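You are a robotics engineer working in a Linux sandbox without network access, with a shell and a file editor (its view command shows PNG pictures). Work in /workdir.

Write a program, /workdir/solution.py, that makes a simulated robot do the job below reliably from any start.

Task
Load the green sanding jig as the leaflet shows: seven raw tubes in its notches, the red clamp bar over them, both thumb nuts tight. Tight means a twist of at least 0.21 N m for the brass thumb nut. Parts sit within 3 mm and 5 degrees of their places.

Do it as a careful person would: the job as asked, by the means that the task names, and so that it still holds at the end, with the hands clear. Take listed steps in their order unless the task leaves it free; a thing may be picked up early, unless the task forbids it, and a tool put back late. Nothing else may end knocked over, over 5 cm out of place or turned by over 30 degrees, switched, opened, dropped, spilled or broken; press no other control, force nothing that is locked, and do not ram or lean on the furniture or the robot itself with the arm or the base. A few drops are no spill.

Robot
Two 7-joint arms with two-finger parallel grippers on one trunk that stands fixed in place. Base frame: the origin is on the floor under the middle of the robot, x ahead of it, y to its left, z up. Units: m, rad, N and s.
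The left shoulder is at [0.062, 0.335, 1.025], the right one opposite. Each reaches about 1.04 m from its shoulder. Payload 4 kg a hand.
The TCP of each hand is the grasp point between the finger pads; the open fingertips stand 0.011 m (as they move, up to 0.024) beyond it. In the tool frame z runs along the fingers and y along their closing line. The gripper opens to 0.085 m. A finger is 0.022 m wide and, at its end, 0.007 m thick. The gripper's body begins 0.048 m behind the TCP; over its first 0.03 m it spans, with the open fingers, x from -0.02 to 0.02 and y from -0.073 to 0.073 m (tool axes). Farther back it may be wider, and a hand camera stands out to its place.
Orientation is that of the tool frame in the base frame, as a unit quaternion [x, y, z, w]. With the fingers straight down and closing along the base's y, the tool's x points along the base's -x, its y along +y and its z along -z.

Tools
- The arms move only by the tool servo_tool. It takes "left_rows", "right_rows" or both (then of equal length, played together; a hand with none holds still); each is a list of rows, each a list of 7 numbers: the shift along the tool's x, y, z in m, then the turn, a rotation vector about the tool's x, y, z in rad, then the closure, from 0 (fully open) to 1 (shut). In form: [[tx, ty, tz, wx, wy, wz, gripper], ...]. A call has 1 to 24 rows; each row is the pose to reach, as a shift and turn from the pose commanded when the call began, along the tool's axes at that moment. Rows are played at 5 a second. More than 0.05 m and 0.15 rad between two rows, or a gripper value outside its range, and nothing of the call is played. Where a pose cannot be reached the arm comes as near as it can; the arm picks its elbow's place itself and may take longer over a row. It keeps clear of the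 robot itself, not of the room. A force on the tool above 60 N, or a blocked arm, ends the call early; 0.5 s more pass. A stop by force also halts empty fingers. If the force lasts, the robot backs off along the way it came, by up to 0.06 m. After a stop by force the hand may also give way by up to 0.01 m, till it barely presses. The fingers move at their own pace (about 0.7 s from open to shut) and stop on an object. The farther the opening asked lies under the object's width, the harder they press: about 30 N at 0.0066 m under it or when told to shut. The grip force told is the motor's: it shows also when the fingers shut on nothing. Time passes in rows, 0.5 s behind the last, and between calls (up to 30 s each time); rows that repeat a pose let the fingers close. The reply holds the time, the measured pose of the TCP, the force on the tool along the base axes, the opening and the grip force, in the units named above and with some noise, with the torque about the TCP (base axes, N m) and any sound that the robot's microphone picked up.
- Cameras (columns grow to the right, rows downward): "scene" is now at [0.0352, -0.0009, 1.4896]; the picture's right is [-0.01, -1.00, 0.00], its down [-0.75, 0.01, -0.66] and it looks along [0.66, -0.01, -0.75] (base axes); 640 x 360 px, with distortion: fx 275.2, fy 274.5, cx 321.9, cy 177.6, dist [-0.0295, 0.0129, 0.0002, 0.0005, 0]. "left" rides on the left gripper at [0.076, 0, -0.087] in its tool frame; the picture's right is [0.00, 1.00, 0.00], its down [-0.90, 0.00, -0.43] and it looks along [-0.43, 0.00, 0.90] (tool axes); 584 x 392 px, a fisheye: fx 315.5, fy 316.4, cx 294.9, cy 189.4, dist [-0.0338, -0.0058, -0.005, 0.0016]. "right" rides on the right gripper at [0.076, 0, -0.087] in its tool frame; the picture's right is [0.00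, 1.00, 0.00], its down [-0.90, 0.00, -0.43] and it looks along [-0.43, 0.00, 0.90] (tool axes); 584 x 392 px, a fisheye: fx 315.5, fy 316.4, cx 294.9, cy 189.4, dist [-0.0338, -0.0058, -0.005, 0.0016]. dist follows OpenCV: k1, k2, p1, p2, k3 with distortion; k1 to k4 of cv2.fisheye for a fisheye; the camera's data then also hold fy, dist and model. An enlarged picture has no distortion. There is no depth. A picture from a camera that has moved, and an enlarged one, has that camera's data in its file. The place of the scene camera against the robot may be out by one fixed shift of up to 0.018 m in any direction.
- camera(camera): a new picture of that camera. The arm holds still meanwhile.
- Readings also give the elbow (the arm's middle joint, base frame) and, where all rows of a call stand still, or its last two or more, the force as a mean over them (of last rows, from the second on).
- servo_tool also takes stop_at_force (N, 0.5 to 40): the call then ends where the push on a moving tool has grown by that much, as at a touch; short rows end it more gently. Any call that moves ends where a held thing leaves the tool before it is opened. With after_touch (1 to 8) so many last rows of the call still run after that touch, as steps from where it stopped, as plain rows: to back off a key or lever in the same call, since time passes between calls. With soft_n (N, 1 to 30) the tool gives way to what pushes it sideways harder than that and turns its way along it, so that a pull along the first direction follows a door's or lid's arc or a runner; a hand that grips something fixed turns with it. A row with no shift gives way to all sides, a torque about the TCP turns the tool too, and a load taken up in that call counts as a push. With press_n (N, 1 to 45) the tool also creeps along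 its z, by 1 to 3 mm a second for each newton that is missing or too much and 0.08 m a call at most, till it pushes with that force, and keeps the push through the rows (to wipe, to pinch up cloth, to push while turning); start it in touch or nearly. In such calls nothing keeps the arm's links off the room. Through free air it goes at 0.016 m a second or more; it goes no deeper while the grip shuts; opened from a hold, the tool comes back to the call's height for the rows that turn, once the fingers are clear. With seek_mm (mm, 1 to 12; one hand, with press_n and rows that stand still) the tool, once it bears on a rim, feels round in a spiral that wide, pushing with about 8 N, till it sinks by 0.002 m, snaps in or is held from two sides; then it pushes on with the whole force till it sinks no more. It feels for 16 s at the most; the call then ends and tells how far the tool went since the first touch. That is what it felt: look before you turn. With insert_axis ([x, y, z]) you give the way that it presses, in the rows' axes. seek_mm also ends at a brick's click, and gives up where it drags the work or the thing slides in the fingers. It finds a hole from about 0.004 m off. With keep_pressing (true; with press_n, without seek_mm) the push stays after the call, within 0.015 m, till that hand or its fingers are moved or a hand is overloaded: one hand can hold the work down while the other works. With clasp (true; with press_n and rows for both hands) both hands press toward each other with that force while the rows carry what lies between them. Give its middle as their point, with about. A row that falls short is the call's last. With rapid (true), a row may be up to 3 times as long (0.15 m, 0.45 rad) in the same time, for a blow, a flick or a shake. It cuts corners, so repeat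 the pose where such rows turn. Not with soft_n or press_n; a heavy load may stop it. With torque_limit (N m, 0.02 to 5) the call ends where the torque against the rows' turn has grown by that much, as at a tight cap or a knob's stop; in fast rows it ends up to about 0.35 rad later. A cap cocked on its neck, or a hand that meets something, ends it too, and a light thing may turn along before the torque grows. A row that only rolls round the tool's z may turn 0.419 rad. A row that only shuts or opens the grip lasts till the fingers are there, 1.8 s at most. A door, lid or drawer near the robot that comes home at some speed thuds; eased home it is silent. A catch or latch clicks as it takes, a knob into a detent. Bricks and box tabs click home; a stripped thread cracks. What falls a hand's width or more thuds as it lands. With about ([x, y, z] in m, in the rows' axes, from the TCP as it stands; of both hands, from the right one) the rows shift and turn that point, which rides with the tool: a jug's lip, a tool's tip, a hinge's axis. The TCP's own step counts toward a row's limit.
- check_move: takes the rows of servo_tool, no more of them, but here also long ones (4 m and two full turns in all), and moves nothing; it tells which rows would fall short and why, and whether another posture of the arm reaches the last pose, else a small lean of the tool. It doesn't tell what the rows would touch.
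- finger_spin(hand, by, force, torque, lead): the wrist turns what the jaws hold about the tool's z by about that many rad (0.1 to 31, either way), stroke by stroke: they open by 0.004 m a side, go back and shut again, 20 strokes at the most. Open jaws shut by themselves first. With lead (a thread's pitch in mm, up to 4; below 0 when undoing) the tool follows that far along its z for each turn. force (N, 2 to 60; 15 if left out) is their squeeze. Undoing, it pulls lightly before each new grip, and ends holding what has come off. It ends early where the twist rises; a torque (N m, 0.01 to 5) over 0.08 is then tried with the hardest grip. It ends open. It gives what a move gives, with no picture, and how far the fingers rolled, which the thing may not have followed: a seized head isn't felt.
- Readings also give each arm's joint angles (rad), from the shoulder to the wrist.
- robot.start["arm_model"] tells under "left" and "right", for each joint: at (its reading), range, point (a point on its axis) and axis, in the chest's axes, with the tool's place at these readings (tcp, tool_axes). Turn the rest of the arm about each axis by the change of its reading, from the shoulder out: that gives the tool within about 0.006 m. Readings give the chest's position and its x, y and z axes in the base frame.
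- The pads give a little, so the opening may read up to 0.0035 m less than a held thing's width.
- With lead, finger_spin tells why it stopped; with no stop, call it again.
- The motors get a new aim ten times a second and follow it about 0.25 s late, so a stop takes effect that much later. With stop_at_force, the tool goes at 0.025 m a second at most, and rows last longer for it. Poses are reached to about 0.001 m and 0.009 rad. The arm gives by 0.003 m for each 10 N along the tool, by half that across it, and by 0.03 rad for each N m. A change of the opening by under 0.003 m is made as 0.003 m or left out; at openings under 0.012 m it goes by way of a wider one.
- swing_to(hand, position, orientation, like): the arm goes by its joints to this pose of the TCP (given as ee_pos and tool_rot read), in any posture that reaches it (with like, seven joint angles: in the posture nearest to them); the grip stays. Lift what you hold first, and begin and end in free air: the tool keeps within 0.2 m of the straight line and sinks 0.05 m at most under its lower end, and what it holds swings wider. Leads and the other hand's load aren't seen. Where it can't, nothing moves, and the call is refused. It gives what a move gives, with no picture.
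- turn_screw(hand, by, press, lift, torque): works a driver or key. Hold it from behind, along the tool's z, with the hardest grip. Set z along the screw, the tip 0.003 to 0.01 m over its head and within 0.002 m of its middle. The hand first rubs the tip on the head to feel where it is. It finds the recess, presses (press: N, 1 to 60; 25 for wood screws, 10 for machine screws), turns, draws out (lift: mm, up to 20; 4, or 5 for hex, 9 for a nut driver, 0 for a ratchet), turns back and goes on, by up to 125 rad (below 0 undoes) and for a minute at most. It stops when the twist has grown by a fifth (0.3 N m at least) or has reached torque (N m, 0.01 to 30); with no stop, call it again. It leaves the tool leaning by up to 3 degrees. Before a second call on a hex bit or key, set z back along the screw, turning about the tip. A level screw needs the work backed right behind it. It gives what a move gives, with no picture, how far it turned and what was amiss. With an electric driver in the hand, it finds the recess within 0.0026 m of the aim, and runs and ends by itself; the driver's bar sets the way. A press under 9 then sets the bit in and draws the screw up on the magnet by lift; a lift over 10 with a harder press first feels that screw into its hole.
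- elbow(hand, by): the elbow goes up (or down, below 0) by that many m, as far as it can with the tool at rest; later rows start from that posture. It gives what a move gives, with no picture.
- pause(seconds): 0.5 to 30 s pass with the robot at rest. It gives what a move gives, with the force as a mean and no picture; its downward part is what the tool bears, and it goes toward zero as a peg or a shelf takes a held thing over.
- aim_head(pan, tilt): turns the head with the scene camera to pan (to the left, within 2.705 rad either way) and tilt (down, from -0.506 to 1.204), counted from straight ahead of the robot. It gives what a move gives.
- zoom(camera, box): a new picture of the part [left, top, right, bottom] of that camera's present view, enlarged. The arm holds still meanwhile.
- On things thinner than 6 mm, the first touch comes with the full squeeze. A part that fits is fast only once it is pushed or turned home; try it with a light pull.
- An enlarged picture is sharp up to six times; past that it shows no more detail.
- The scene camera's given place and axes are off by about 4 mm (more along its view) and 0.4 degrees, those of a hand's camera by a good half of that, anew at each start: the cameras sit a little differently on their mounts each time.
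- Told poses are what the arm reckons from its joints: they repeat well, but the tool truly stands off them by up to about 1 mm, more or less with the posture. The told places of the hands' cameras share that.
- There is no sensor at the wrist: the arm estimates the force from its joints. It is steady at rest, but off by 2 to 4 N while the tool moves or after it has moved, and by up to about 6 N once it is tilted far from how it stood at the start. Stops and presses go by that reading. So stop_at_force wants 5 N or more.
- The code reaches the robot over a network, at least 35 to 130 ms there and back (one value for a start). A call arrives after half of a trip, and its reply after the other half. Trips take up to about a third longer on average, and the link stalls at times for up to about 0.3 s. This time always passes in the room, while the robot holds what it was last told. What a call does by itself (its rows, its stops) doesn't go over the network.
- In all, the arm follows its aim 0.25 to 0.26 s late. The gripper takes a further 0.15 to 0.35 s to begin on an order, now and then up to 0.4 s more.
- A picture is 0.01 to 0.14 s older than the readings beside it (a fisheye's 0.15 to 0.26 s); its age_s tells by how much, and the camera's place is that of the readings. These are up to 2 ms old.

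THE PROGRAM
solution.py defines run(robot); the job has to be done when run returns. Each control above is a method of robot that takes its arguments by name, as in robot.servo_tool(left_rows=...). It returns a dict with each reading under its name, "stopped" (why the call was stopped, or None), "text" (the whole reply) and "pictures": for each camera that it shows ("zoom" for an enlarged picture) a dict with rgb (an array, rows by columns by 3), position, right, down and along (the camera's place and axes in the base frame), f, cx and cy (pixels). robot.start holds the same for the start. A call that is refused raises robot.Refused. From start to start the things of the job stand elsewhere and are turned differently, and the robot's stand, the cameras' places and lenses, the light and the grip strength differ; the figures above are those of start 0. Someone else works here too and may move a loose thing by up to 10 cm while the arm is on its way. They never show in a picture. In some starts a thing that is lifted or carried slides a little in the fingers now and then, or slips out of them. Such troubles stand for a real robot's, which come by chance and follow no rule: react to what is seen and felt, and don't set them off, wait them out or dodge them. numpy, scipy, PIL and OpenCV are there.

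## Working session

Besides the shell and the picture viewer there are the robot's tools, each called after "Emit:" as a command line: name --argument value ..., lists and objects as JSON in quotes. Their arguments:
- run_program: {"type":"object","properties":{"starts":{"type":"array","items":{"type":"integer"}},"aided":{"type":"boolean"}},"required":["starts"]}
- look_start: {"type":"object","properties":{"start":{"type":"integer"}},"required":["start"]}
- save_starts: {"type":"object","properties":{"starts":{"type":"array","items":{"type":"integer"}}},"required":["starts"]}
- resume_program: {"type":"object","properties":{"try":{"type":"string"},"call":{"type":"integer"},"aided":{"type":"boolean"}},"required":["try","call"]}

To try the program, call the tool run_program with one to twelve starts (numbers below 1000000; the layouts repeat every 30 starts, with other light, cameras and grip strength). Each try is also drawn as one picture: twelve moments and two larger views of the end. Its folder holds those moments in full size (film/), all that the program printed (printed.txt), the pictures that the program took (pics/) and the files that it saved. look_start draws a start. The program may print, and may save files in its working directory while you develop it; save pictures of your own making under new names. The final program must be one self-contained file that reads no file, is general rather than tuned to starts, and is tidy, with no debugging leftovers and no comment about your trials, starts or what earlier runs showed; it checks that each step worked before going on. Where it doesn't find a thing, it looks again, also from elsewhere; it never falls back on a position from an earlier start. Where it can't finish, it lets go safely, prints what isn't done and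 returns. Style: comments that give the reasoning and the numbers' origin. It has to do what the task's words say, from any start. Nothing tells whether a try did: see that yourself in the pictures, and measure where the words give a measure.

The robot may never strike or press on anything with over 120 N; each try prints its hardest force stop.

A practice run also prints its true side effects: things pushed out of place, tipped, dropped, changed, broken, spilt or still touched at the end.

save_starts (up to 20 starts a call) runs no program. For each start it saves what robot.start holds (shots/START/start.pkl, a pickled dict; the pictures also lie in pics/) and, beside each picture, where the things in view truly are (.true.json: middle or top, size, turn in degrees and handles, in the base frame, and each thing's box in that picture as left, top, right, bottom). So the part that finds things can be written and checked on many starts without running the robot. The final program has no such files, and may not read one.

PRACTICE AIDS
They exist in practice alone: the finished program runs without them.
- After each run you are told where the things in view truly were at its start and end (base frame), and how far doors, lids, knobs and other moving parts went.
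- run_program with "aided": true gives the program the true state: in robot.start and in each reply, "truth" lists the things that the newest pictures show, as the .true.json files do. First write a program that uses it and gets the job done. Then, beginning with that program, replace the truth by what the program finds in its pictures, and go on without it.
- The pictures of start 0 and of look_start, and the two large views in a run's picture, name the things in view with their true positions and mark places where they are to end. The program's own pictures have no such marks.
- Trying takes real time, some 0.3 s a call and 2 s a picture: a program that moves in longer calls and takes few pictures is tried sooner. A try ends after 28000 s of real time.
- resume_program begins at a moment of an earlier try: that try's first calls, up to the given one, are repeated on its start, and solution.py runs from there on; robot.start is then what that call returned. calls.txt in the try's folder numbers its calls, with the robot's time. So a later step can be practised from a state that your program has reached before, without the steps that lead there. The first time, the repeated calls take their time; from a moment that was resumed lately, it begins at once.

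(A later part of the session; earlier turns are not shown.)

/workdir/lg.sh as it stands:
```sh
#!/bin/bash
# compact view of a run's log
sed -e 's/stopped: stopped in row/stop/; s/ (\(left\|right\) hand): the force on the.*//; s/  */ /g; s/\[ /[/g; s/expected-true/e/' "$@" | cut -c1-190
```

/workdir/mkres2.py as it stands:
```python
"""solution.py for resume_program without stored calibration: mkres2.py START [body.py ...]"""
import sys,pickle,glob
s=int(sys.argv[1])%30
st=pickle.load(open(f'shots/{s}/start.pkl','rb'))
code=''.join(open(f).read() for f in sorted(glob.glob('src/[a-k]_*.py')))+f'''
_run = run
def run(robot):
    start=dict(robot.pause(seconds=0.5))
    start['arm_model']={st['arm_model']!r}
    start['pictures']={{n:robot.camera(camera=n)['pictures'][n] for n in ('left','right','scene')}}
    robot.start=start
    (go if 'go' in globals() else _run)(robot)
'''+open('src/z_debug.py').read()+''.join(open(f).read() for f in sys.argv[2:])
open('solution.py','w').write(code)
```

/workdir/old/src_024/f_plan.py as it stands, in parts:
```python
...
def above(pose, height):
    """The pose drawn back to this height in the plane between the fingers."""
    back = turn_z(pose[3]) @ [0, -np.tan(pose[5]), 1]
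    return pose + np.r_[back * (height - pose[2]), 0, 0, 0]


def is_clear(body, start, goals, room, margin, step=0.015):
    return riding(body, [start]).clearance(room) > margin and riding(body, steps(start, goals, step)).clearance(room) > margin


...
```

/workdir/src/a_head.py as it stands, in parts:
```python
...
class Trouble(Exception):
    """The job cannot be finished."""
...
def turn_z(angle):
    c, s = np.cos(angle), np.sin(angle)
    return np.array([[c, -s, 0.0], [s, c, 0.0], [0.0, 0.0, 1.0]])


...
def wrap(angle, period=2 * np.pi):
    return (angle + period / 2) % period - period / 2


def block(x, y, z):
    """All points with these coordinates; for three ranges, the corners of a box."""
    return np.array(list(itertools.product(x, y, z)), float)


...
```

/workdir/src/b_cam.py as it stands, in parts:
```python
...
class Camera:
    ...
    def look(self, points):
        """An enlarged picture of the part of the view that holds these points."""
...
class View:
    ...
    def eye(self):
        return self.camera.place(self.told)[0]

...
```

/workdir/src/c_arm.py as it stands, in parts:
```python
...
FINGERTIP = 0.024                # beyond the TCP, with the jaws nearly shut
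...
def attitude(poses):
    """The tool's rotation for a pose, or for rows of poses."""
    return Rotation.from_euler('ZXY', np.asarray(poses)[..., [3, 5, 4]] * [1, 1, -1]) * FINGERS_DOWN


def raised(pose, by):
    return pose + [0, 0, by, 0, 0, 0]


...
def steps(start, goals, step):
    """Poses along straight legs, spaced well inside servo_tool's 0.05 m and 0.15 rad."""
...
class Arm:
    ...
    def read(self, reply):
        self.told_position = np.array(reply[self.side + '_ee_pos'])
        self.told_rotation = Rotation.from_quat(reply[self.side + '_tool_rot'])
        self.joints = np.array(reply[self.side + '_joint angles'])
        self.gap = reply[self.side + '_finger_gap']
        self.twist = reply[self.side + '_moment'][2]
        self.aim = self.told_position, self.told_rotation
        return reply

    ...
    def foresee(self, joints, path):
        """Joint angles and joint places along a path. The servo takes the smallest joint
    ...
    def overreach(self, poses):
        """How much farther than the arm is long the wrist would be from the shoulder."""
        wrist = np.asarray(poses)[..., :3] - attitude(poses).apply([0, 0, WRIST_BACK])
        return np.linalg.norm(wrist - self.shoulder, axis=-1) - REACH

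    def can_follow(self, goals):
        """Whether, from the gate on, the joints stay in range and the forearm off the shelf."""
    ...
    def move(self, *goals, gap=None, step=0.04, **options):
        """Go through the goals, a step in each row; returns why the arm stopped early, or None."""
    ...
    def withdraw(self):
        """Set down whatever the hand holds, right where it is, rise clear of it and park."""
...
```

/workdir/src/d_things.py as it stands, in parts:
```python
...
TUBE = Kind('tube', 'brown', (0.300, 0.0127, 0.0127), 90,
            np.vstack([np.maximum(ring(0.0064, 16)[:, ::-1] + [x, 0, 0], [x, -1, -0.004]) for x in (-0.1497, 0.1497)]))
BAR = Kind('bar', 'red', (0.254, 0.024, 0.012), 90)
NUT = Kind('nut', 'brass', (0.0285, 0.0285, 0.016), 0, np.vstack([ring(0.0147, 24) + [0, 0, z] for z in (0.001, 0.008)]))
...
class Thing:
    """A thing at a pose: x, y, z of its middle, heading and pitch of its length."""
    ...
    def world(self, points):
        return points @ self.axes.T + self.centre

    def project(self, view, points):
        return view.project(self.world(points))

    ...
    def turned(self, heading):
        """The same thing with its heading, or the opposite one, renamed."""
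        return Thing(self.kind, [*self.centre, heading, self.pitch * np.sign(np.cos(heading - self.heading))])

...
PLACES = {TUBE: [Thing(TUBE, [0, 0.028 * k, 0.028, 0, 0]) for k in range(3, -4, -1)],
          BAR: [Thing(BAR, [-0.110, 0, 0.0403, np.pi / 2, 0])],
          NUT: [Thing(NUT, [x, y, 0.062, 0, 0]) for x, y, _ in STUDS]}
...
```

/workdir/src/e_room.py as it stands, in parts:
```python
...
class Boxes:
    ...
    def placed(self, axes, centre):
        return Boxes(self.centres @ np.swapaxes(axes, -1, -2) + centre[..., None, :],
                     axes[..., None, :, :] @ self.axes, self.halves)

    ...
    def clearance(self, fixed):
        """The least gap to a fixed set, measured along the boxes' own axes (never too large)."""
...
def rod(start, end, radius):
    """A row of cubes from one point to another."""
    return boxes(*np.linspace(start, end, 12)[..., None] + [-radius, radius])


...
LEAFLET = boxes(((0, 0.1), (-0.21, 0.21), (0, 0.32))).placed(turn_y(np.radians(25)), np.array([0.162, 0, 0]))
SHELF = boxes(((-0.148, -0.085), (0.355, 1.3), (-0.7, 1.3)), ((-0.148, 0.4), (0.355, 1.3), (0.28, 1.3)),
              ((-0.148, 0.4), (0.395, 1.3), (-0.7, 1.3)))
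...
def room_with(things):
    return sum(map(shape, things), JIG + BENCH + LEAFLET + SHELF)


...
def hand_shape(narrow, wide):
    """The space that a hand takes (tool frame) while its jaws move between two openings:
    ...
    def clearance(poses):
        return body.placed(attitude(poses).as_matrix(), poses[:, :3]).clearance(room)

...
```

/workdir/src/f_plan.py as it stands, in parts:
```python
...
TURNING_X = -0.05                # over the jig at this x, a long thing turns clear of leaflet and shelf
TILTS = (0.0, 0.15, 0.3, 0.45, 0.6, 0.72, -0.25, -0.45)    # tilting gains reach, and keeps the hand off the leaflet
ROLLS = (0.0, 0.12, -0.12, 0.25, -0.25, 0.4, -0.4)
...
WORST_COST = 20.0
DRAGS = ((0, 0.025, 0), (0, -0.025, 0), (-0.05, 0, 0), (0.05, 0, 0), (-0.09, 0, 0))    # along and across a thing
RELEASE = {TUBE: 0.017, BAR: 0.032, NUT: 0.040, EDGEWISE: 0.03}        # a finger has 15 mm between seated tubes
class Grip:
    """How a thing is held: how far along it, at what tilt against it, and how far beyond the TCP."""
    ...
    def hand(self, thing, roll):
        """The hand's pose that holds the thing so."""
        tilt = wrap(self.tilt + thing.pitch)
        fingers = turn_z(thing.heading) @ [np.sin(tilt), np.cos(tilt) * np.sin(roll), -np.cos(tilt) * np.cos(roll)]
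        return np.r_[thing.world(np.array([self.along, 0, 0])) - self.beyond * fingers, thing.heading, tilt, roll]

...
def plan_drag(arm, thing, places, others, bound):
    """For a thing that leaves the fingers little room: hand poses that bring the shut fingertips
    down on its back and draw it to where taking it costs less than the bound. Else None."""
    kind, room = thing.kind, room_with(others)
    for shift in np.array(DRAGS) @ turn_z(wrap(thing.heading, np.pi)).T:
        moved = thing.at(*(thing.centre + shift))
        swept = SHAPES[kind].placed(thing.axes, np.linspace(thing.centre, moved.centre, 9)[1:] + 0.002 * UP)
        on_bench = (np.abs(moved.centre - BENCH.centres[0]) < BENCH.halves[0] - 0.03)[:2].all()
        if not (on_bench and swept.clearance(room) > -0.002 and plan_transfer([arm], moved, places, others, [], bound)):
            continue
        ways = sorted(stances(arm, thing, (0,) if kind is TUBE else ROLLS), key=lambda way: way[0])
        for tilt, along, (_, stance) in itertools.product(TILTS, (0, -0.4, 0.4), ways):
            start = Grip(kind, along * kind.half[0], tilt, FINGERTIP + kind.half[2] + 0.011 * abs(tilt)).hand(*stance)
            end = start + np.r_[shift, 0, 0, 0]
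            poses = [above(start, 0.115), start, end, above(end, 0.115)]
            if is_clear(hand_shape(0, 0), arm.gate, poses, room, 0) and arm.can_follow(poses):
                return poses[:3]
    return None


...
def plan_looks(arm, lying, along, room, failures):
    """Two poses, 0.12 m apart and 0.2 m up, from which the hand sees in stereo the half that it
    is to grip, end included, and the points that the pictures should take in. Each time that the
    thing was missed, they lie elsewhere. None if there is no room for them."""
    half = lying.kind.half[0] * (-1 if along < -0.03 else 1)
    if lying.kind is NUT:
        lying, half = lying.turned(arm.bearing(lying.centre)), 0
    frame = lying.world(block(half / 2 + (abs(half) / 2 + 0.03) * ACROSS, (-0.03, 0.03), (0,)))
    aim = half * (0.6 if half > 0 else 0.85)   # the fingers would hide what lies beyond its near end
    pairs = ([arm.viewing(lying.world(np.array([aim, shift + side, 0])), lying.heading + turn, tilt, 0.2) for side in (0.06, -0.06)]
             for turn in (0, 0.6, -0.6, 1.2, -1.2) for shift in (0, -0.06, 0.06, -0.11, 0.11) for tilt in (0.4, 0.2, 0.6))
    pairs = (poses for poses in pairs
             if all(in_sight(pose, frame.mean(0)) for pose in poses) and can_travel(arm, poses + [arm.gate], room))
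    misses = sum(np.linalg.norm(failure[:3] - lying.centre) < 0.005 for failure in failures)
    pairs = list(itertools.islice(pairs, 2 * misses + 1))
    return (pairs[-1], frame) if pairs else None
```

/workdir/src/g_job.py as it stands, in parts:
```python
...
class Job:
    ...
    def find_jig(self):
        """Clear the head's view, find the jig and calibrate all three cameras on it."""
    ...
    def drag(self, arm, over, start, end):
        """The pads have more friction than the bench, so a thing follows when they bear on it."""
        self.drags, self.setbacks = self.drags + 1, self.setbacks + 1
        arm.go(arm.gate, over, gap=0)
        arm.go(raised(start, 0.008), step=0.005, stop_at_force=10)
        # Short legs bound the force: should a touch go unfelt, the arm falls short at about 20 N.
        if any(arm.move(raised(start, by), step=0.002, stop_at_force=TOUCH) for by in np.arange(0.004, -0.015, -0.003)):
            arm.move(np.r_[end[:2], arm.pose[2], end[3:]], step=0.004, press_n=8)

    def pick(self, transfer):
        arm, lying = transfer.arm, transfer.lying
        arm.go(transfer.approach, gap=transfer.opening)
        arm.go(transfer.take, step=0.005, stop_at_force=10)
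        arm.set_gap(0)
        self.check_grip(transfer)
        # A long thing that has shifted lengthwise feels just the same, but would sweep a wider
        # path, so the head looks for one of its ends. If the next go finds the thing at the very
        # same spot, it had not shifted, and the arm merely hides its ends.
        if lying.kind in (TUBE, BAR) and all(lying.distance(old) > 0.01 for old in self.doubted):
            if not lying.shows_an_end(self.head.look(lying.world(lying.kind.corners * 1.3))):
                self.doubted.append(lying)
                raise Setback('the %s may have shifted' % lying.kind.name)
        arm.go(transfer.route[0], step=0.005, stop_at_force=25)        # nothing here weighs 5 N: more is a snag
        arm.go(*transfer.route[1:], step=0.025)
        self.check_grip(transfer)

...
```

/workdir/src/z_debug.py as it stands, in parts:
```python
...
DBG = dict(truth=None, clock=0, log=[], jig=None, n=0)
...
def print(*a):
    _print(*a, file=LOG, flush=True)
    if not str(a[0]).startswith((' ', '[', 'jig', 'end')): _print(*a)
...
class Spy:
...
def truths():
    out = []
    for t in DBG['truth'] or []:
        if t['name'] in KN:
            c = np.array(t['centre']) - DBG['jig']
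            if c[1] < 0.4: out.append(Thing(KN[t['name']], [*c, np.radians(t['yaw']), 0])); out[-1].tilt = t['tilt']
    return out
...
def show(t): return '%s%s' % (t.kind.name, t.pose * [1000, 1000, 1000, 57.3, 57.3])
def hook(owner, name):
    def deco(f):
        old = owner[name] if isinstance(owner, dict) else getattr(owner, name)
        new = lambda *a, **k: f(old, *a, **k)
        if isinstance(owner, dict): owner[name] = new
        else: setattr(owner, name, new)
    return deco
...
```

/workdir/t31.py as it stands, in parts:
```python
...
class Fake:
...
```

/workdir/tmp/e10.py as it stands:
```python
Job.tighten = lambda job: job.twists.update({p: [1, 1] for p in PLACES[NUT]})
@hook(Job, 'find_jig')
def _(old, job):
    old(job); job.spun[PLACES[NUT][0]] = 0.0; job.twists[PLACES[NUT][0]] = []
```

```bash
cd /workdir && sed -i 's/for tilt in (0.4, 0.2, 0.6))/for tilt in (0.4, 0.2, 0.6, 0.8))/' src/f_plan.py && cat > t32.py <<'E'
from t31 import *
job=Job(Fake(0)); jig=[.685,-.022,0]
for a in job.arms: a.eye.setting[:3]=jig
arm=job.arms[0]; others=PLACES[TUBE]+PLACES[BAR]; room=room_with(others)
def cl(body,poses,room): poses=np.array(poses); return body.placed(attitude(poses).as_matrix(),poses[:,:3]).clearance(room)*1000
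for x,y in ((.224,.27),(.249,.27),(.175,.33)):
 nut=Thing(NUT,[x,y,.008,0,0]); out=[]
 for h in np.radians([-22.5,0,22.5,45]):
  for tilt in (0.3,0.45,0.6,0.72):
    for roll in ROLLS:
        pose=Grip(NUT,0,tilt,FINGERTIP+.008+.011*tilt).hand(nut.turned(h),roll); end=pose+[-.09,0,0,0,0,0]; P=[above(pose,.115),pose,end,above(end,.115)]; H=hand_shape(0,0)
        J=list(arm.foresee(arm.gate_joints,steps(arm.gate,P,0.03))); S=steps(arm.gate,P,.015)
        r=(roll,arm.overreach(P).max()*1000,cl(H,S,LEAFLET),cl(H,S,SHELF),min(j[5] for j,_ in J),min(rod(p[3],p[5],.055).clearance(SHELF) for _,p in J)*1000)
        out.append((min(-r[1],r[2],r[3],(r[4]-.3)*100,r[5]),np.degrees(h),tilt,*r))
 print(x,y)
 for o in sorted(out)[::-1][:4]: print('%5.0f h%4.0f t%.2f| roll %5.2f over %4.0f leaf %4.0f shelf %4.0f q6 %.2f fore %4.0f'%o)
E
python3 t32.py
```

```text
0.224 0.27
   -7 h   0 t0.60| roll  0.12 over  -44 leaf   -3 shelf   47 q6 0.23 fore   25
   -7 h   0 t0.60| roll  0.25 over  -33 leaf   -7 shelf   57 q6 0.30 fore   54
   -8 h   0 t0.45| roll  0.00 over   -2 leaf    0 shelf   39 q6 0.50 fore   -8
   -9 h  22 t0.72| roll  0.00 over  -51 leaf   -9 shelf   45 q6 0.22 fore   71
0.249 0.27
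  -11 h   0 t0.60| roll  0.00 over  -26 leaf  -11 shelf   39 q6 0.25 fore   -8
  -16 h   0 t0.60| roll  0.12 over  -19 leaf  -16 shelf   58 q6 0.30 fore   21
  -18 h  22 t0.60| roll -0.25 over  -42 leaf  -18 shelf  -14 q6 0.17 fore    4
  -19 h   0 t0.72| roll  0.25 over  -46 leaf  -12 shelf   54 q6 0.11 fore   63
0.175 0.33
   13 h  22 t0.60| roll  0.25 over  -31 leaf   13 shelf   14 q6 0.50 fore   78
   12 h  22 t0.72| roll  0.40 over  -30 leaf   12 shelf   44 q6 0.51 fore   97
   11 h   0 t0.45| roll  0.25 over  -46 leaf   14 shelf   11 q6 0.42 fore   21
    8 h   0 t0.45| roll  0.40 over  -35 leaf    8 shelf   21 q6 0.50 fore   52
```

```bash
cd /workdir && python3 - <<'E'
def sub(p, old, new):
    s=open(p).read(); assert s.count(old)==1, (p, old, s.count(old)); open(p,'w').write(s.replace(old,new))
sub('src/f_plan.py','TILTS = (0.0, 0.15, 0.3, 0.45, 0.6, 0.72, -0.25, -0.45)    #','TILTS = (0.0, 0.15, 0.3, 0.45, 0.53, 0.6, -0.25, -0.45)    #')
sub('src/f_plan.py','''DRAGS = ((0, 0.025, 0), (0, -0.025, 0), (-0.05, 0, 0), (0.05, 0, 0), (-0.09, 0, 0))    # along and across a thing''',
'''# Shifts to try, along and across a thing; the long ones bring it out of a far corner.
DRAGS = ((0, 0.025), (0, -0.025), (-0.05, 0), (0.05, 0), (-0.09, 0), (-0.06, -0.05))''')
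sub('src/f_plan.py','''np.array(DRAGS) @ turn_z(wrap(thing.heading, np.pi)).T:''','''DRAGS @ turn_z(wrap(thing.heading, np.pi)).T[:2]:''')
E
export OMP_NUM_THREADS=1; time python3 t31.py far
```

```text
[0.685, -0.022, 0] 
     100  125  150  175  199  224  249  274 
330.0 DL4  DL3  DL3  DL4  DL4  DL4  -L4  -L3 
300.0 TL2  TL2  TL2  DL4  DL4  DL2  -L3  -L3 
270.0 TL2  TL2  TL2  DL2  DL2  -L3  -L4  -L4 
240.0 TL2  TL2  TL2  DL2  DL4  -L2  --   -L2 
210.0 TL2  TL2   ##   ##   ##   ##   ##   ## 
180.0 TL2  TL2   ##   ##   ##   ##   ##   ## 
150.0 TL2  TL2   ##   ##   ##   ##   ##   ## 
[0.735, 0.078, 0] 
     100  125  150  175  199  224  249  274 
330.0 DL2  DL2  DL2  DL2  DL2  DL3  -L2  -L3 
300.0 TL2  TL2  DL2  DL2  DL2  DL3  -L4  -L3 
270.0 TL2  TL2  TL2  TL2  TL2  DL2  -L4  -L3 
240.0 TL2  TL2  TL2  DL2  DL4  -L2  -L2  -L3 
210.0 TL2  TL2   ##   ##   ##   ##   ##   ## 
180.0 TL2  TL2   ##   ##   ##   ##   ##   ## 
150.0 TL2  DL2   ##   ##   ##   ##   ##   ## 
real	2m27.974s
user	4m47.461s
sys	0m5.464s
```

```bash
cd /workdir; python3 mkres2.py 473 tmp/e10.py
```

```text
(no output)
```

Emit:
resume_program --try "053_start473" --call 290 --aided true

```text
start 473: the program ran to its end; ended at 996 s after 174 calls; force stops 1, the hardest at 60 N; side effects: none; picture: runs/054_start473/film.png
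truly, at the start (base frame, m): raw tube middle [0.672, -0.375, 0.762], turned -1.0 degrees; raw tube middle [0.672, -0.344, 0.762], turned -1.0 degrees; raw tube middle [0.673, -0.313, 0.762], turned -1.0 degrees; raw tube middle [0.674, -0.282, 0.762], turned -1.0 degrees; raw tube middle [0.674, -0.251, 0.762], turned -1.0 degrees; raw tube middle [0.77, -0.017, 0.756], turned -91.0 degrees; raw tube middle [0.635, 0.069, 0.757], turned 120.0 degrees; red clamp bar middle [0.637, 0.172, 0.746], turned -4.0 degrees; brass thumb nut middle [0.662, 0.263, 0.748], turned 133.0 degrees; brass thumb nut middle [0.837, 0.239, 0.748], turned -22.0 degrees; long wooden cradle middle [0.674, -0.282, 0.751], turned -1.0 degrees; leaflet middle [0.919, -0.022, 0.885], turned -90.0 degrees
truly, at the end (base frame, m): raw tube middle [0.685, -0.106, 0.768], turned 0.0 degrees; raw tube middle [0.685, -0.078, 0.768], turned 0.0 degrees; raw tube middle [0.685, -0.05, 0.768], turned 0.0 degrees; raw tube middle [0.684, -0.022, 0.768], turned 0.0 degrees; raw tube middle [0.685, 0.006, 0.768], turned 0.0 degrees; raw tube middle [0.686, 0.062, 0.768], turned -180.0 degrees; raw tube middle [0.685, 0.034, 0.768], turned 0.0 degrees; red clamp bar middle [0.575, -0.021, 0.781], turned -90.0 degrees; brass thumb nut middle [0.575, 0.091, 0.802], turned 112.0 degrees; brass thumb nut middle [0.922, 0.262, 0.748], turned -20.0 degrees; long wooden cradle middle [0.674, -0.283, 0.751], turned -1.0 degrees
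Looking again: there is no room to take the nut
Looking again: there is no room to take the nut
Looking again: there is no room to take the nut
Looking again: there is no room to take the nut
Looking again: there is no room to take the nut
Looking again: there is no room to take the nut
Looking again: there is no room to take the nut
Looking again: there is no room to take the nut
Looking again: there is no room to take the nut
Not done, as go after go went wrong: 1 nut(s) not in place, the left nut not tight, the right nut not tight.
```

```bash
cd /workdir && ./lg.sh runs/054_start473/log.txt | grep -v nutx | head -24
```

```text
jig [685. -22. 740.] [11.3 7.2 8.8] [1.1 0.2 0.2] [-0.5 0.2 0.1] t 654 0.68 0.57 0.6
[44] t 654 survey ctttttttbnn seated [3. 1.8 1. 1.7 2.7 2.8 1.3 1.6 1.3] moved []
 located nut[216.3 274.3 8. 0. 0. ] err [-3.7 -0.7 -0. ] h0 t0 -> ('[-0.7 0.1 -0. ] h0 t0', 'sup 0.79', 'p0')
 [57] stop 6
 [58] MOVED nut[221. 275. 8. -21. 0.] -> nut[225. 279. 8. -22. 0.] hand 38 -> 49
[64] t 708 survey cbnnttttttt seated [1.6 1.2 0. 0. 0. 0. 0. 0. 0. ] moved ['nut[225. 279. 8. -22. 0.]']
 located nut[222.1 278.6 8. 0. 0. ] err [-2.9 -0.4 -0. ] h0 t0 -> ('[-0.2 -0.2 -0. ] h0 t0', 'sup 0.89', 'p0')
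Looking again: there is no room to take the nut
[74] t 729 survey cbnnttttttt seated [1.6 1.3 0. 0. 0. 0. 0. 0. 0. ] moved []
 located nut[222. 278.5 8. 0. 0. ] err [-3. -0.5 -0. ] h0 t0 -> ('[0.2 0.2 0. ] h0 t0', 'sup 0.90', 'p0')
 [89] MOVED nut[226. 279. 8. -22. 0.] -> nut[237. 284. 8. -20. 0.] hand 39 -> 38
 [89] stop 3
[95] t 776 survey cbnnttttttt seated [1.6 1.3 0. 0. 0. 0. 0. 0. 0. ] moved ['nut[237. 284. 8. -20. 0.]']
 located nut[233.4 283.5 8. 0. 0. ] err [-3.6 -0.5 -0. ] h0 t0 -> ('[-1.5 0.1 0. ] h0 t0', 'sup 0.90', 'p0')
Looking again: there is no room to take the nut
[105] t 797 survey cbnnttttttt seated [1.5 1.3 0. 0. 0. 0. 0. 0. 0. ] moved []
 located nut[233.5 283.4 8. 0. 0. ] err [-3.5 -0.6 -0. ] h0 t0 -> ('[-0.3 0.2 -0. ] h0 t0', 'sup 0.52', 'p0')
Looking again: there is no room to take the nut
[115] t 832 survey cbnnttttttt seated [1.6 1.2 0. 0. 0. 0. 0. 0. 0. ] moved []
 located nut[233.5 283.4 8. 0. 0. ] err [-3.5 -0.6 -0. ] h0 t0 -> ('[-2. -0.7 -0. ] h0 t0', 'sup 0.86', 'p0')
Looking again: there is no room to take the nut
[125] t 853 survey cbnnttttttt seated [1.6 1.3 0. 0. 0. 0. 0. 0. 0. ] moved []
 located nut[233.5 283.3 8. 0. 0. ] err [-3.5 -0.7 -0. ] h0 t0 -> ('[-0.4 0.3 -0. ] h0 t0', 'sup 0.55', 'p0')
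Looking again: there is no room to take the nut
```

```bash
cd /workdir && grep "stopped" runs/054_start473/log.txt; sed -n '50,62p;80,92p' runs/054_start473/calls.txt | tr '\n' ';'; ls runs/054_start473; cat > tmp/e11.py <<'E'
@hook(Job, 'load')
def _(old, job, things):
    if job.setbacks > 1: raise Trouble('enough')
    old(job, things)
@hook(Job, 'drag')
def _(old, job, arm, over, start, end):
    print('   drag', start * [1000, 1000, 1000, 57.3, 57.3, 57.3], end[:3] * 1000); DBG['trace'] = True
    old(job, arm, over, start, end); DBG['trace'] = False
@hook(Arm, 'read')
def _(old, arm, reply):
    r = old(arm, reply)
    if DBG.get('trace'): print('        ', arm.pose * [1000, 1000, 1000, 57.3, 57.3, 57.3], np.array(reply[arm.side + '_force']), 'gap %.1f q6 %.2f' % (arm.gap * 1000, arm.joints[5]), [(show(t), t.tilt) for t in truths() if t.kind is NUT and t.centre[2] < 0.05], (reply['stopped'] or '')[:200])
    return r
E
python3 mkres2.py 473 tmp/e10.py tmp/e11.py
```

```text
      [57] stopped: stopped in row 6 (left hand): the force on the tool changed by as much as w
      [89] stopped: stopped in row 3 (left hand): the force on the tool passed its limit at 60 
50 89.7 s servo_tool;51 94.1 s servo_tool;52 95.5 s servo_tool;53 95.7 s zoom;54 99.8 s servo_tool;55 102.8 s servo_tool;56 105.7 s servo_tool;57 108.7 s servo_tool;58 111.6 s servo_tool;59 113.4 s servo_tool;60 115.4 s servo_tool;61 117.7 s servo_tool;62 119.9 s servo_tool;80 163.9 s servo_tool;81 168.2 s servo_tool;82 170.4 s servo_tool;83 170.6 s zoom;84 170.8 s zoom;85 180.6 s servo_tool;86 183.2 s servo_tool;87 185.9 s servo_tool;88 186.0 s zoom;89 187.4 s servo_tool;90 187.5 s zoom;91 191.4 s servo_tool;92 194.5 s servo_tool;calls.txt
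film
film.png
log.txt
pics
printed.txt
solution.py
views.pkl
```

Emit:
resume_program --try "053_start473" --call 290 --aided true

```text
start 473: the program ran to its end; ended at 730 s after 76 calls; force stops 0; side effects: none; picture: runs/055_start473/film.png
truly, at the start (base frame, m): raw tube middle [0.672, -0.375, 0.762], turned -1.0 degrees; raw tube middle [0.672, -0.344, 0.762], turned -1.0 degrees; raw tube middle [0.673, -0.313, 0.762], turned -1.0 degrees; raw tube middle [0.674, -0.282, 0.762], turned -1.0 degrees; raw tube middle [0.674, -0.251, 0.762], turned -1.0 degrees; raw tube middle [0.77, -0.017, 0.756], turned -91.0 degrees; raw tube middle [0.635, 0.069, 0.757], turned 120.0 degrees; red clamp bar middle [0.637, 0.172, 0.746], turned -4.0 degrees; brass thumb nut middle [0.662, 0.263, 0.748], turned 133.0 degrees; brass thumb nut middle [0.837, 0.239, 0.748], turned -22.0 degrees; long wooden cradle middle [0.674, -0.282, 0.751], turned -1.0 degrees; leaflet middle [0.919, -0.022, 0.885], turned -90.0 degrees
truly, at the end (base frame, m): raw tube middle [0.685, -0.106, 0.768], turned 0.0 degrees; raw tube middle [0.685, -0.078, 0.768], turned 0.0 degrees; raw tube middle [0.685, -0.05, 0.768], turned 0.0 degrees; raw tube middle [0.684, -0.022, 0.768], turned 0.0 degrees; raw tube middle [0.685, 0.006, 0.768], turned 0.0 degrees; raw tube middle [0.686, 0.062, 0.768], turned -180.0 degrees; raw tube middle [0.685, 0.034, 0.768], turned 0.0 degrees; red clamp bar middle [0.575, -0.021, 0.781], turned -90.0 degrees; brass thumb nut middle [0.575, 0.091, 0.802], turned 112.0 degrees; brass thumb nut middle [0.92, 0.256, 0.748], turned -18.0 degrees; long wooden cradle middle [0.674, -0.283, 0.751], turned -1.0 degrees
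Looking again: there is no room to take the nut
Not done, as enough: 1 nut(s) not in place, the left nut not tight, the right nut not tight.
```

```bash
cd /workdir && sed 's/  */ /g' runs/055_start473/log.txt | grep -v nutx | cut -c1-330 | head -34
```

```text
jig [685. -22. 740.] [11.8 7.2 8.9] [ 1.4 0.2 -0.7] [-0.6 0. 1. ] t 653 0.68 0.58 0.6
[44] t 653 survey ctttttttbnn seated [0.6 2.3 1.6 2.1 0.9 0.9 1. 1.8 1.4] moved []
 located nut[216.5 274.4 8. 0. 0. ] err [-3.5 -0.6 -0. ] h0 t0 -> ('[-0.9 0.3 -0. ] h0 t0', 'sup 0.77', 'p0')
 drag [197.3 271.5 39.6 -0. 34.4 6.9] [147.3 271.5 39.6]
 [-130.1 200.9 163. 0. 12.7 1.8] [ 0.2 -1.6 -1. ] gap 0.0 q6 0.76 [('nut[220. 275. 8. -21. 0.]', 0)] 
 [197.6 262.1 115.7 -0. 34.5 6.7] [-0.8 -2.7 -0.5] gap 0.0 q6 0.64 [('nut[220. 275. 8. -21. 0.]', 0)] 
 [196.9 271.5 48. -0. 34.5 6.7] [-0.5 -3.2 -0.3] gap 0.0 q6 0.51 [('nut[220. 275. 8. -21. 0.]', 0)] 
 [197. 271.6 43.9 0.1 34.4 7.2] [ 0.3 -2.7 -0.4] gap 0.0 q6 0.51 [('nut[220. 275. 8. -21. 0.]', 0)] 
 [197.2 271.3 40.3 0.1 34.4 7.2] [ 0.3 -2. -0.7] gap 0.0 q6 0.50 [('nut[220. 275. 8. -21. 0.]', 0)] 
 [197.8 271.2 40.5 0.1 34.6 7.2] [-0.8 -1.7 2.4] gap 0.0 q6 0.50 [('nut[220. 275. 8. -21. 0.]', 0)] 
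 [56] MOVED nut[220. 275. 8. -21. 0.] -> nut[222. 276. 12. -27. 0.] hand 39 -> 34
 [197.3 271.5 34.3 0. 34. 6.6] [ 0.8 -1.4 0.2] gap 0.0 q6 0.50 [('nut[222. 276. 12. -27. 0.]', 35)] 
 [196.8 271.4 33.5 0.1 34.4 6.8] [ 0. -1.3 2.8] gap 0.0 q6 0.49 [('nut[223. 275. 12. -28. 0.]', 36)] 
 [197.3 271.5 33.4 0.1 34.6 6.7] [-1.7 -0.9 6.2] gap 0.0 q6 0.48 [('nut[224. 275. 12. -28. 0.]', 35)] 
 [198.6 271.4 33.1 -0. 35. 6.7] [-3.3 -1.6 9.5] gap 0.0 q6 0.47 [('nut[225. 275. 12. -28. 0.]', 36)] 
 [60] MOVED nut[225. 275. 12. -28. 0.] -> nut[235. 278. 8. -18. 0.] hand 33 -> 57
 [168.2 272.9 26.2 -0. 36.2 6.9] [ 8.9 -1.5 16. ] gap 0.0 q6 0.32 [('nut[235. 278. 8. -18. 0.]', 0)] 
[66] t 708 survey cbnnttttttt seated [1.8 1.4 0. 0. 0. 0. 0. 0. 0. ] moved ['nut[235. 278. 8. -18. 0.]']
 located nut[231.6 277.3 8. 0. 0. ] err [-3.4 -0.7 -0. ] h0 t0 -> ('[-1.5 -0.7 0. ] h0 t0', 'sup 0.90', 'p0')
Looking again: there is no room to take the nut
[76] t 729 survey cbnnttttttt seated [1.7 1.4 0. 0. 0. 0. 0. 0. 0. ] moved []
Not done, as enough: 1 nut(s) not in place, the left nut not tight, the right nut not tight.
end t 729 real 96 ['tube[ 0. -84. 28. 0. 0.]', 'tube[ 0. -56. 28. 0. 0.]', 'tube[ 0. -28. 28. 0. 0.]', 'tube[-1. 0. 28. 0. 0.]', 'tube[ 0. 28. 28. 0. 0.]', 'tube[ 1. 84. 28. -180. 0.]', 'tube[ 0. 56. 28. 0. 0.]', 'bar[-110. 1. 41. -90. 0.]', 'nut[-110. 113. 62. 112. 0.]', 'nut[235. 278. 8. -18. 0.]', 'cradle[ -11. -261. 11. -1. 
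```

```bash
cd /workdir
python3 - <<'E'
def sub(p, old, new):
    s=open(p).read(); assert s.count(old)==1, (p, old, s.count(old)); open(p,'w').write(s.replace(old,new))
sub('src/f_plan.py','''        for tilt, along, (_, stance) in itertools.product(TILTS, (0, -0.4, 0.4), ways):
            start = Grip(kind, along * kind.half[0], tilt, FINGERTIP + kind.half[2] + 0.011 * abs(tilt)).hand(*stance)
''','''        for tilt, along, (_, (lying, roll)) in itertools.product(TILTS, (0, -0.4, 0.4), ways):
            # It is the lowest edge of the fingertips that has to bear there, or a nut would tip.
            start = np.r_[lying.world(kind.half * [along, 0, 1]), lying.heading, tilt, roll]
            start[:3] -= attitude(start).apply([-0.011 * np.sign(tilt), 0.007 * np.sign(roll), FINGERTIP])
''')
sub('src/f_plan.py','''            if is_clear(hand_shape(0, 0), arm.gate, poses, room, 0) and arm.can_follow(poses):''',
'''            if arm.overreach(poses).max() < 0 and is_clear(hand_shape(0, 0), arm.gate, poses, room, 0) and arm.can_follow(poses):''')
s=open('src/g_job.py').read()
a=s.index('        # Short legs bound the force'); b=s.index('    def pick(')
s=s[:a]+'''        # The arm is a spring of 1 to 3 N a mm. It goes down in short legs till it bears with
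        # 4 N, four times a tube's weight, and then keeps that depth.
        idle = arm.upthrust
        for by in np.arange(0.004, -0.014, -0.002):
            if arm.move(raised(start, by)) or arm.upthrust > idle + 4:
                return arm.move(raised(start, by), raised(end, by), step=0.004)

'''+s[b:]
open('src/g_job.py','w').write(s)
sub('src/c_arm.py','''        self.twist = reply''','''        self.upthrust = reply[self.side + '_force'][2]
        self.twist = reply''')
E
cat > t32.py <<'E'
from t31 import *
job=Job(Fake(0)); jig=[.685,-.022,0]
for a in job.arms: a.eye.setting[:3]=jig
arm=job.arms[0]; others=PLACES[TUBE]+PLACES[BAR]; room=room_with(others)
def cl(body,poses,room): poses=np.array(poses); return body.placed(attitude(poses).as_matrix(),poses[:,:3]).clearance(room)*1000
for x,y in ((.220,.275),(.19,.24)):
 nut=Thing(NUT,[x,y,.008,0,0]); out=[]
 for h in np.radians([-22.5,0,22.5,45]):
  for tilt in (0.3,0.45,.53,0.6,0.72):
    for roll in ROLLS:
        pose=np.r_[x-.0057,y,.016,h,tilt,roll]; pose[:3]-=attitude(pose).apply([-0.011 * np.sign(tilt), 0.007 * np.sign(roll), FINGERTIP]); end=pose+[-.05,0,0,0,0,0]; P=[above(pose,.115),pose,end,above(end,.115)]; H=hand_shape(0,0)
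        J=list(arm.foresee(arm.gate_joints,steps(arm.gate,P,0.03))); S=steps(arm.gate,P,.015)
        r=(roll,arm.overreach(P).max()*1000,cl(H,S,LEAFLET),cl(H,S,SHELF),min(j[5] for j,_ in J),min(rod(p[3],p[5],.055).clearance(SHELF) for _,p in J)*1000)
        out.append((min(-r[1],r[2],r[3],(r[4]-.3)*100,r[5]),np.degrees(h),tilt,*r))
 print(x,y)
 for o in sorted(out)[::-1][:4]: print('%5.0f h%4.0f t%.2f| roll %5.2f over %4.0f leaf %4.0f shelf %4.0f q6 %.2f fore %4.0f'%o)
E
python3 t32.py
```

```text
0.22 0.275
   -2 h   0 t0.60| roll  0.12 over  -38 leaf   -2 shelf   47 q6 0.36 fore   16
   -4 h   0 t0.72| roll  0.40 over  -52 leaf   -4 shelf   65 q6 0.27 fore   93
   -6 h   0 t0.53| roll  0.12 over  -17 leaf   -6 shelf   47 q6 0.51 fore   11
   -7 h -22 t0.53| roll  0.40 over  -52 leaf   -7 shelf   24 q6 0.32 fore   16
0.19 0.24
    1 h   0 t0.60| roll  0.12 over  -60 leaf    2 shelf   69 q6 0.31 fore   43
    1 h   0 t0.53| roll  0.00 over  -46 leaf    1 shelf   61 q6 0.40 fore   12
    0 h   0 t0.60| roll  0.25 over  -49 leaf    0 shelf   79 q6 0.39 fore   72
   -1 h   0 t0.53| roll  0.12 over  -39 leaf   -1 shelf   69 q6 0.45 fore   37
```

```bash
cd /workdir && cat > tmp/e12.py <<'E'
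def go(robot):
    job = Job(Spy(robot)); job.find_jig()
    arm = job.arms[0]; ims = []
    pose = np.array([-0.2, 0.1, 0.25, 0, 0.6, 0])
    for gap in (0.085, 0.046, 0):
        arm.go(arm.gate, pose, gap=gap)
        R = attitude(pose); W = lambda p: R.apply(p) + pose[:3]
        v = job.head.look(W(block((0,), (-0.09, 0.09), (-0.11, 0.03))))
        im = np.uint8(np.clip(np.exp(v.log) / 255, 0, 1) ** 0.5 * 255).copy()
        for y, c in ((0.073, (255, 0, 0)), (0.063, (0, 255, 0))):
            cv2.polylines(im, [np.int32(v.project(W(np.array([[0, y, -0.048], [0, -y, -0.048], [0, -y, -0.085], [0, y, -0.085]]))))], True, c, 1)
        ims.append(im[:, 100:540])
    cv2.imwrite('body.png', np.hstack(ims)[..., ::-1]); arm.withdraw()
E
python3 mkres2.py 473 tmp/e12.py
```

```text
(no output)
```

Emit:
resume_program --try "053_start473" --call 290 --aided true

```text
start 473: the program ran to its end; ended at 670 s after 51 calls; force stops 0; side effects: none; picture: runs/056_start473/film.png
truly, at the start (base frame, m): raw tube middle [0.672, -0.375, 0.762], turned -1.0 degrees; raw tube middle [0.672, -0.344, 0.762], turned -1.0 degrees; raw tube middle [0.673, -0.313, 0.762], turned -1.0 degrees; raw tube middle [0.674, -0.282, 0.762], turned -1.0 degrees; raw tube middle [0.674, -0.251, 0.762], turned -1.0 degrees; raw tube middle [0.77, -0.017, 0.756], turned -91.0 degrees; raw tube middle [0.635, 0.069, 0.757], turned 120.0 degrees; red clamp bar middle [0.637, 0.172, 0.746], turned -4.0 degrees; brass thumb nut middle [0.662, 0.263, 0.748], turned 133.0 degrees; brass thumb nut middle [0.837, 0.239, 0.748], turned -22.0 degrees; long wooden cradle middle [0.674, -0.282, 0.751], turned -1.0 degrees; leaflet middle [0.919, -0.022, 0.885],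 turned -90.0 degrees
truly, at the end (base frame, m): raw tube middle [0.685, -0.106, 0.768], turned 0.0 degrees; raw tube middle [0.685, -0.078, 0.768], turned 0.0 degrees; raw tube middle [0.685, -0.05, 0.768], turned 0.0 degrees; raw tube middle [0.684, -0.022, 0.768], turned 0.0 degrees; raw tube middle [0.685, 0.006, 0.768], turned 0.0 degrees; raw tube middle [0.686, 0.062, 0.768], turned -180.0 degrees; raw tube middle [0.685, 0.034, 0.768], turned 0.0 degrees; red clamp bar middle [0.575, -0.021, 0.781], turned -90.0 degrees; brass thumb nut middle [0.575, 0.091, 0.802], turned 112.0 degrees; brass thumb nut middle [0.905, 0.253, 0.748], turned -21.0 degrees; long wooden cradle middle [0.674, -0.283, 0.751], turned -1.0 degrees
```

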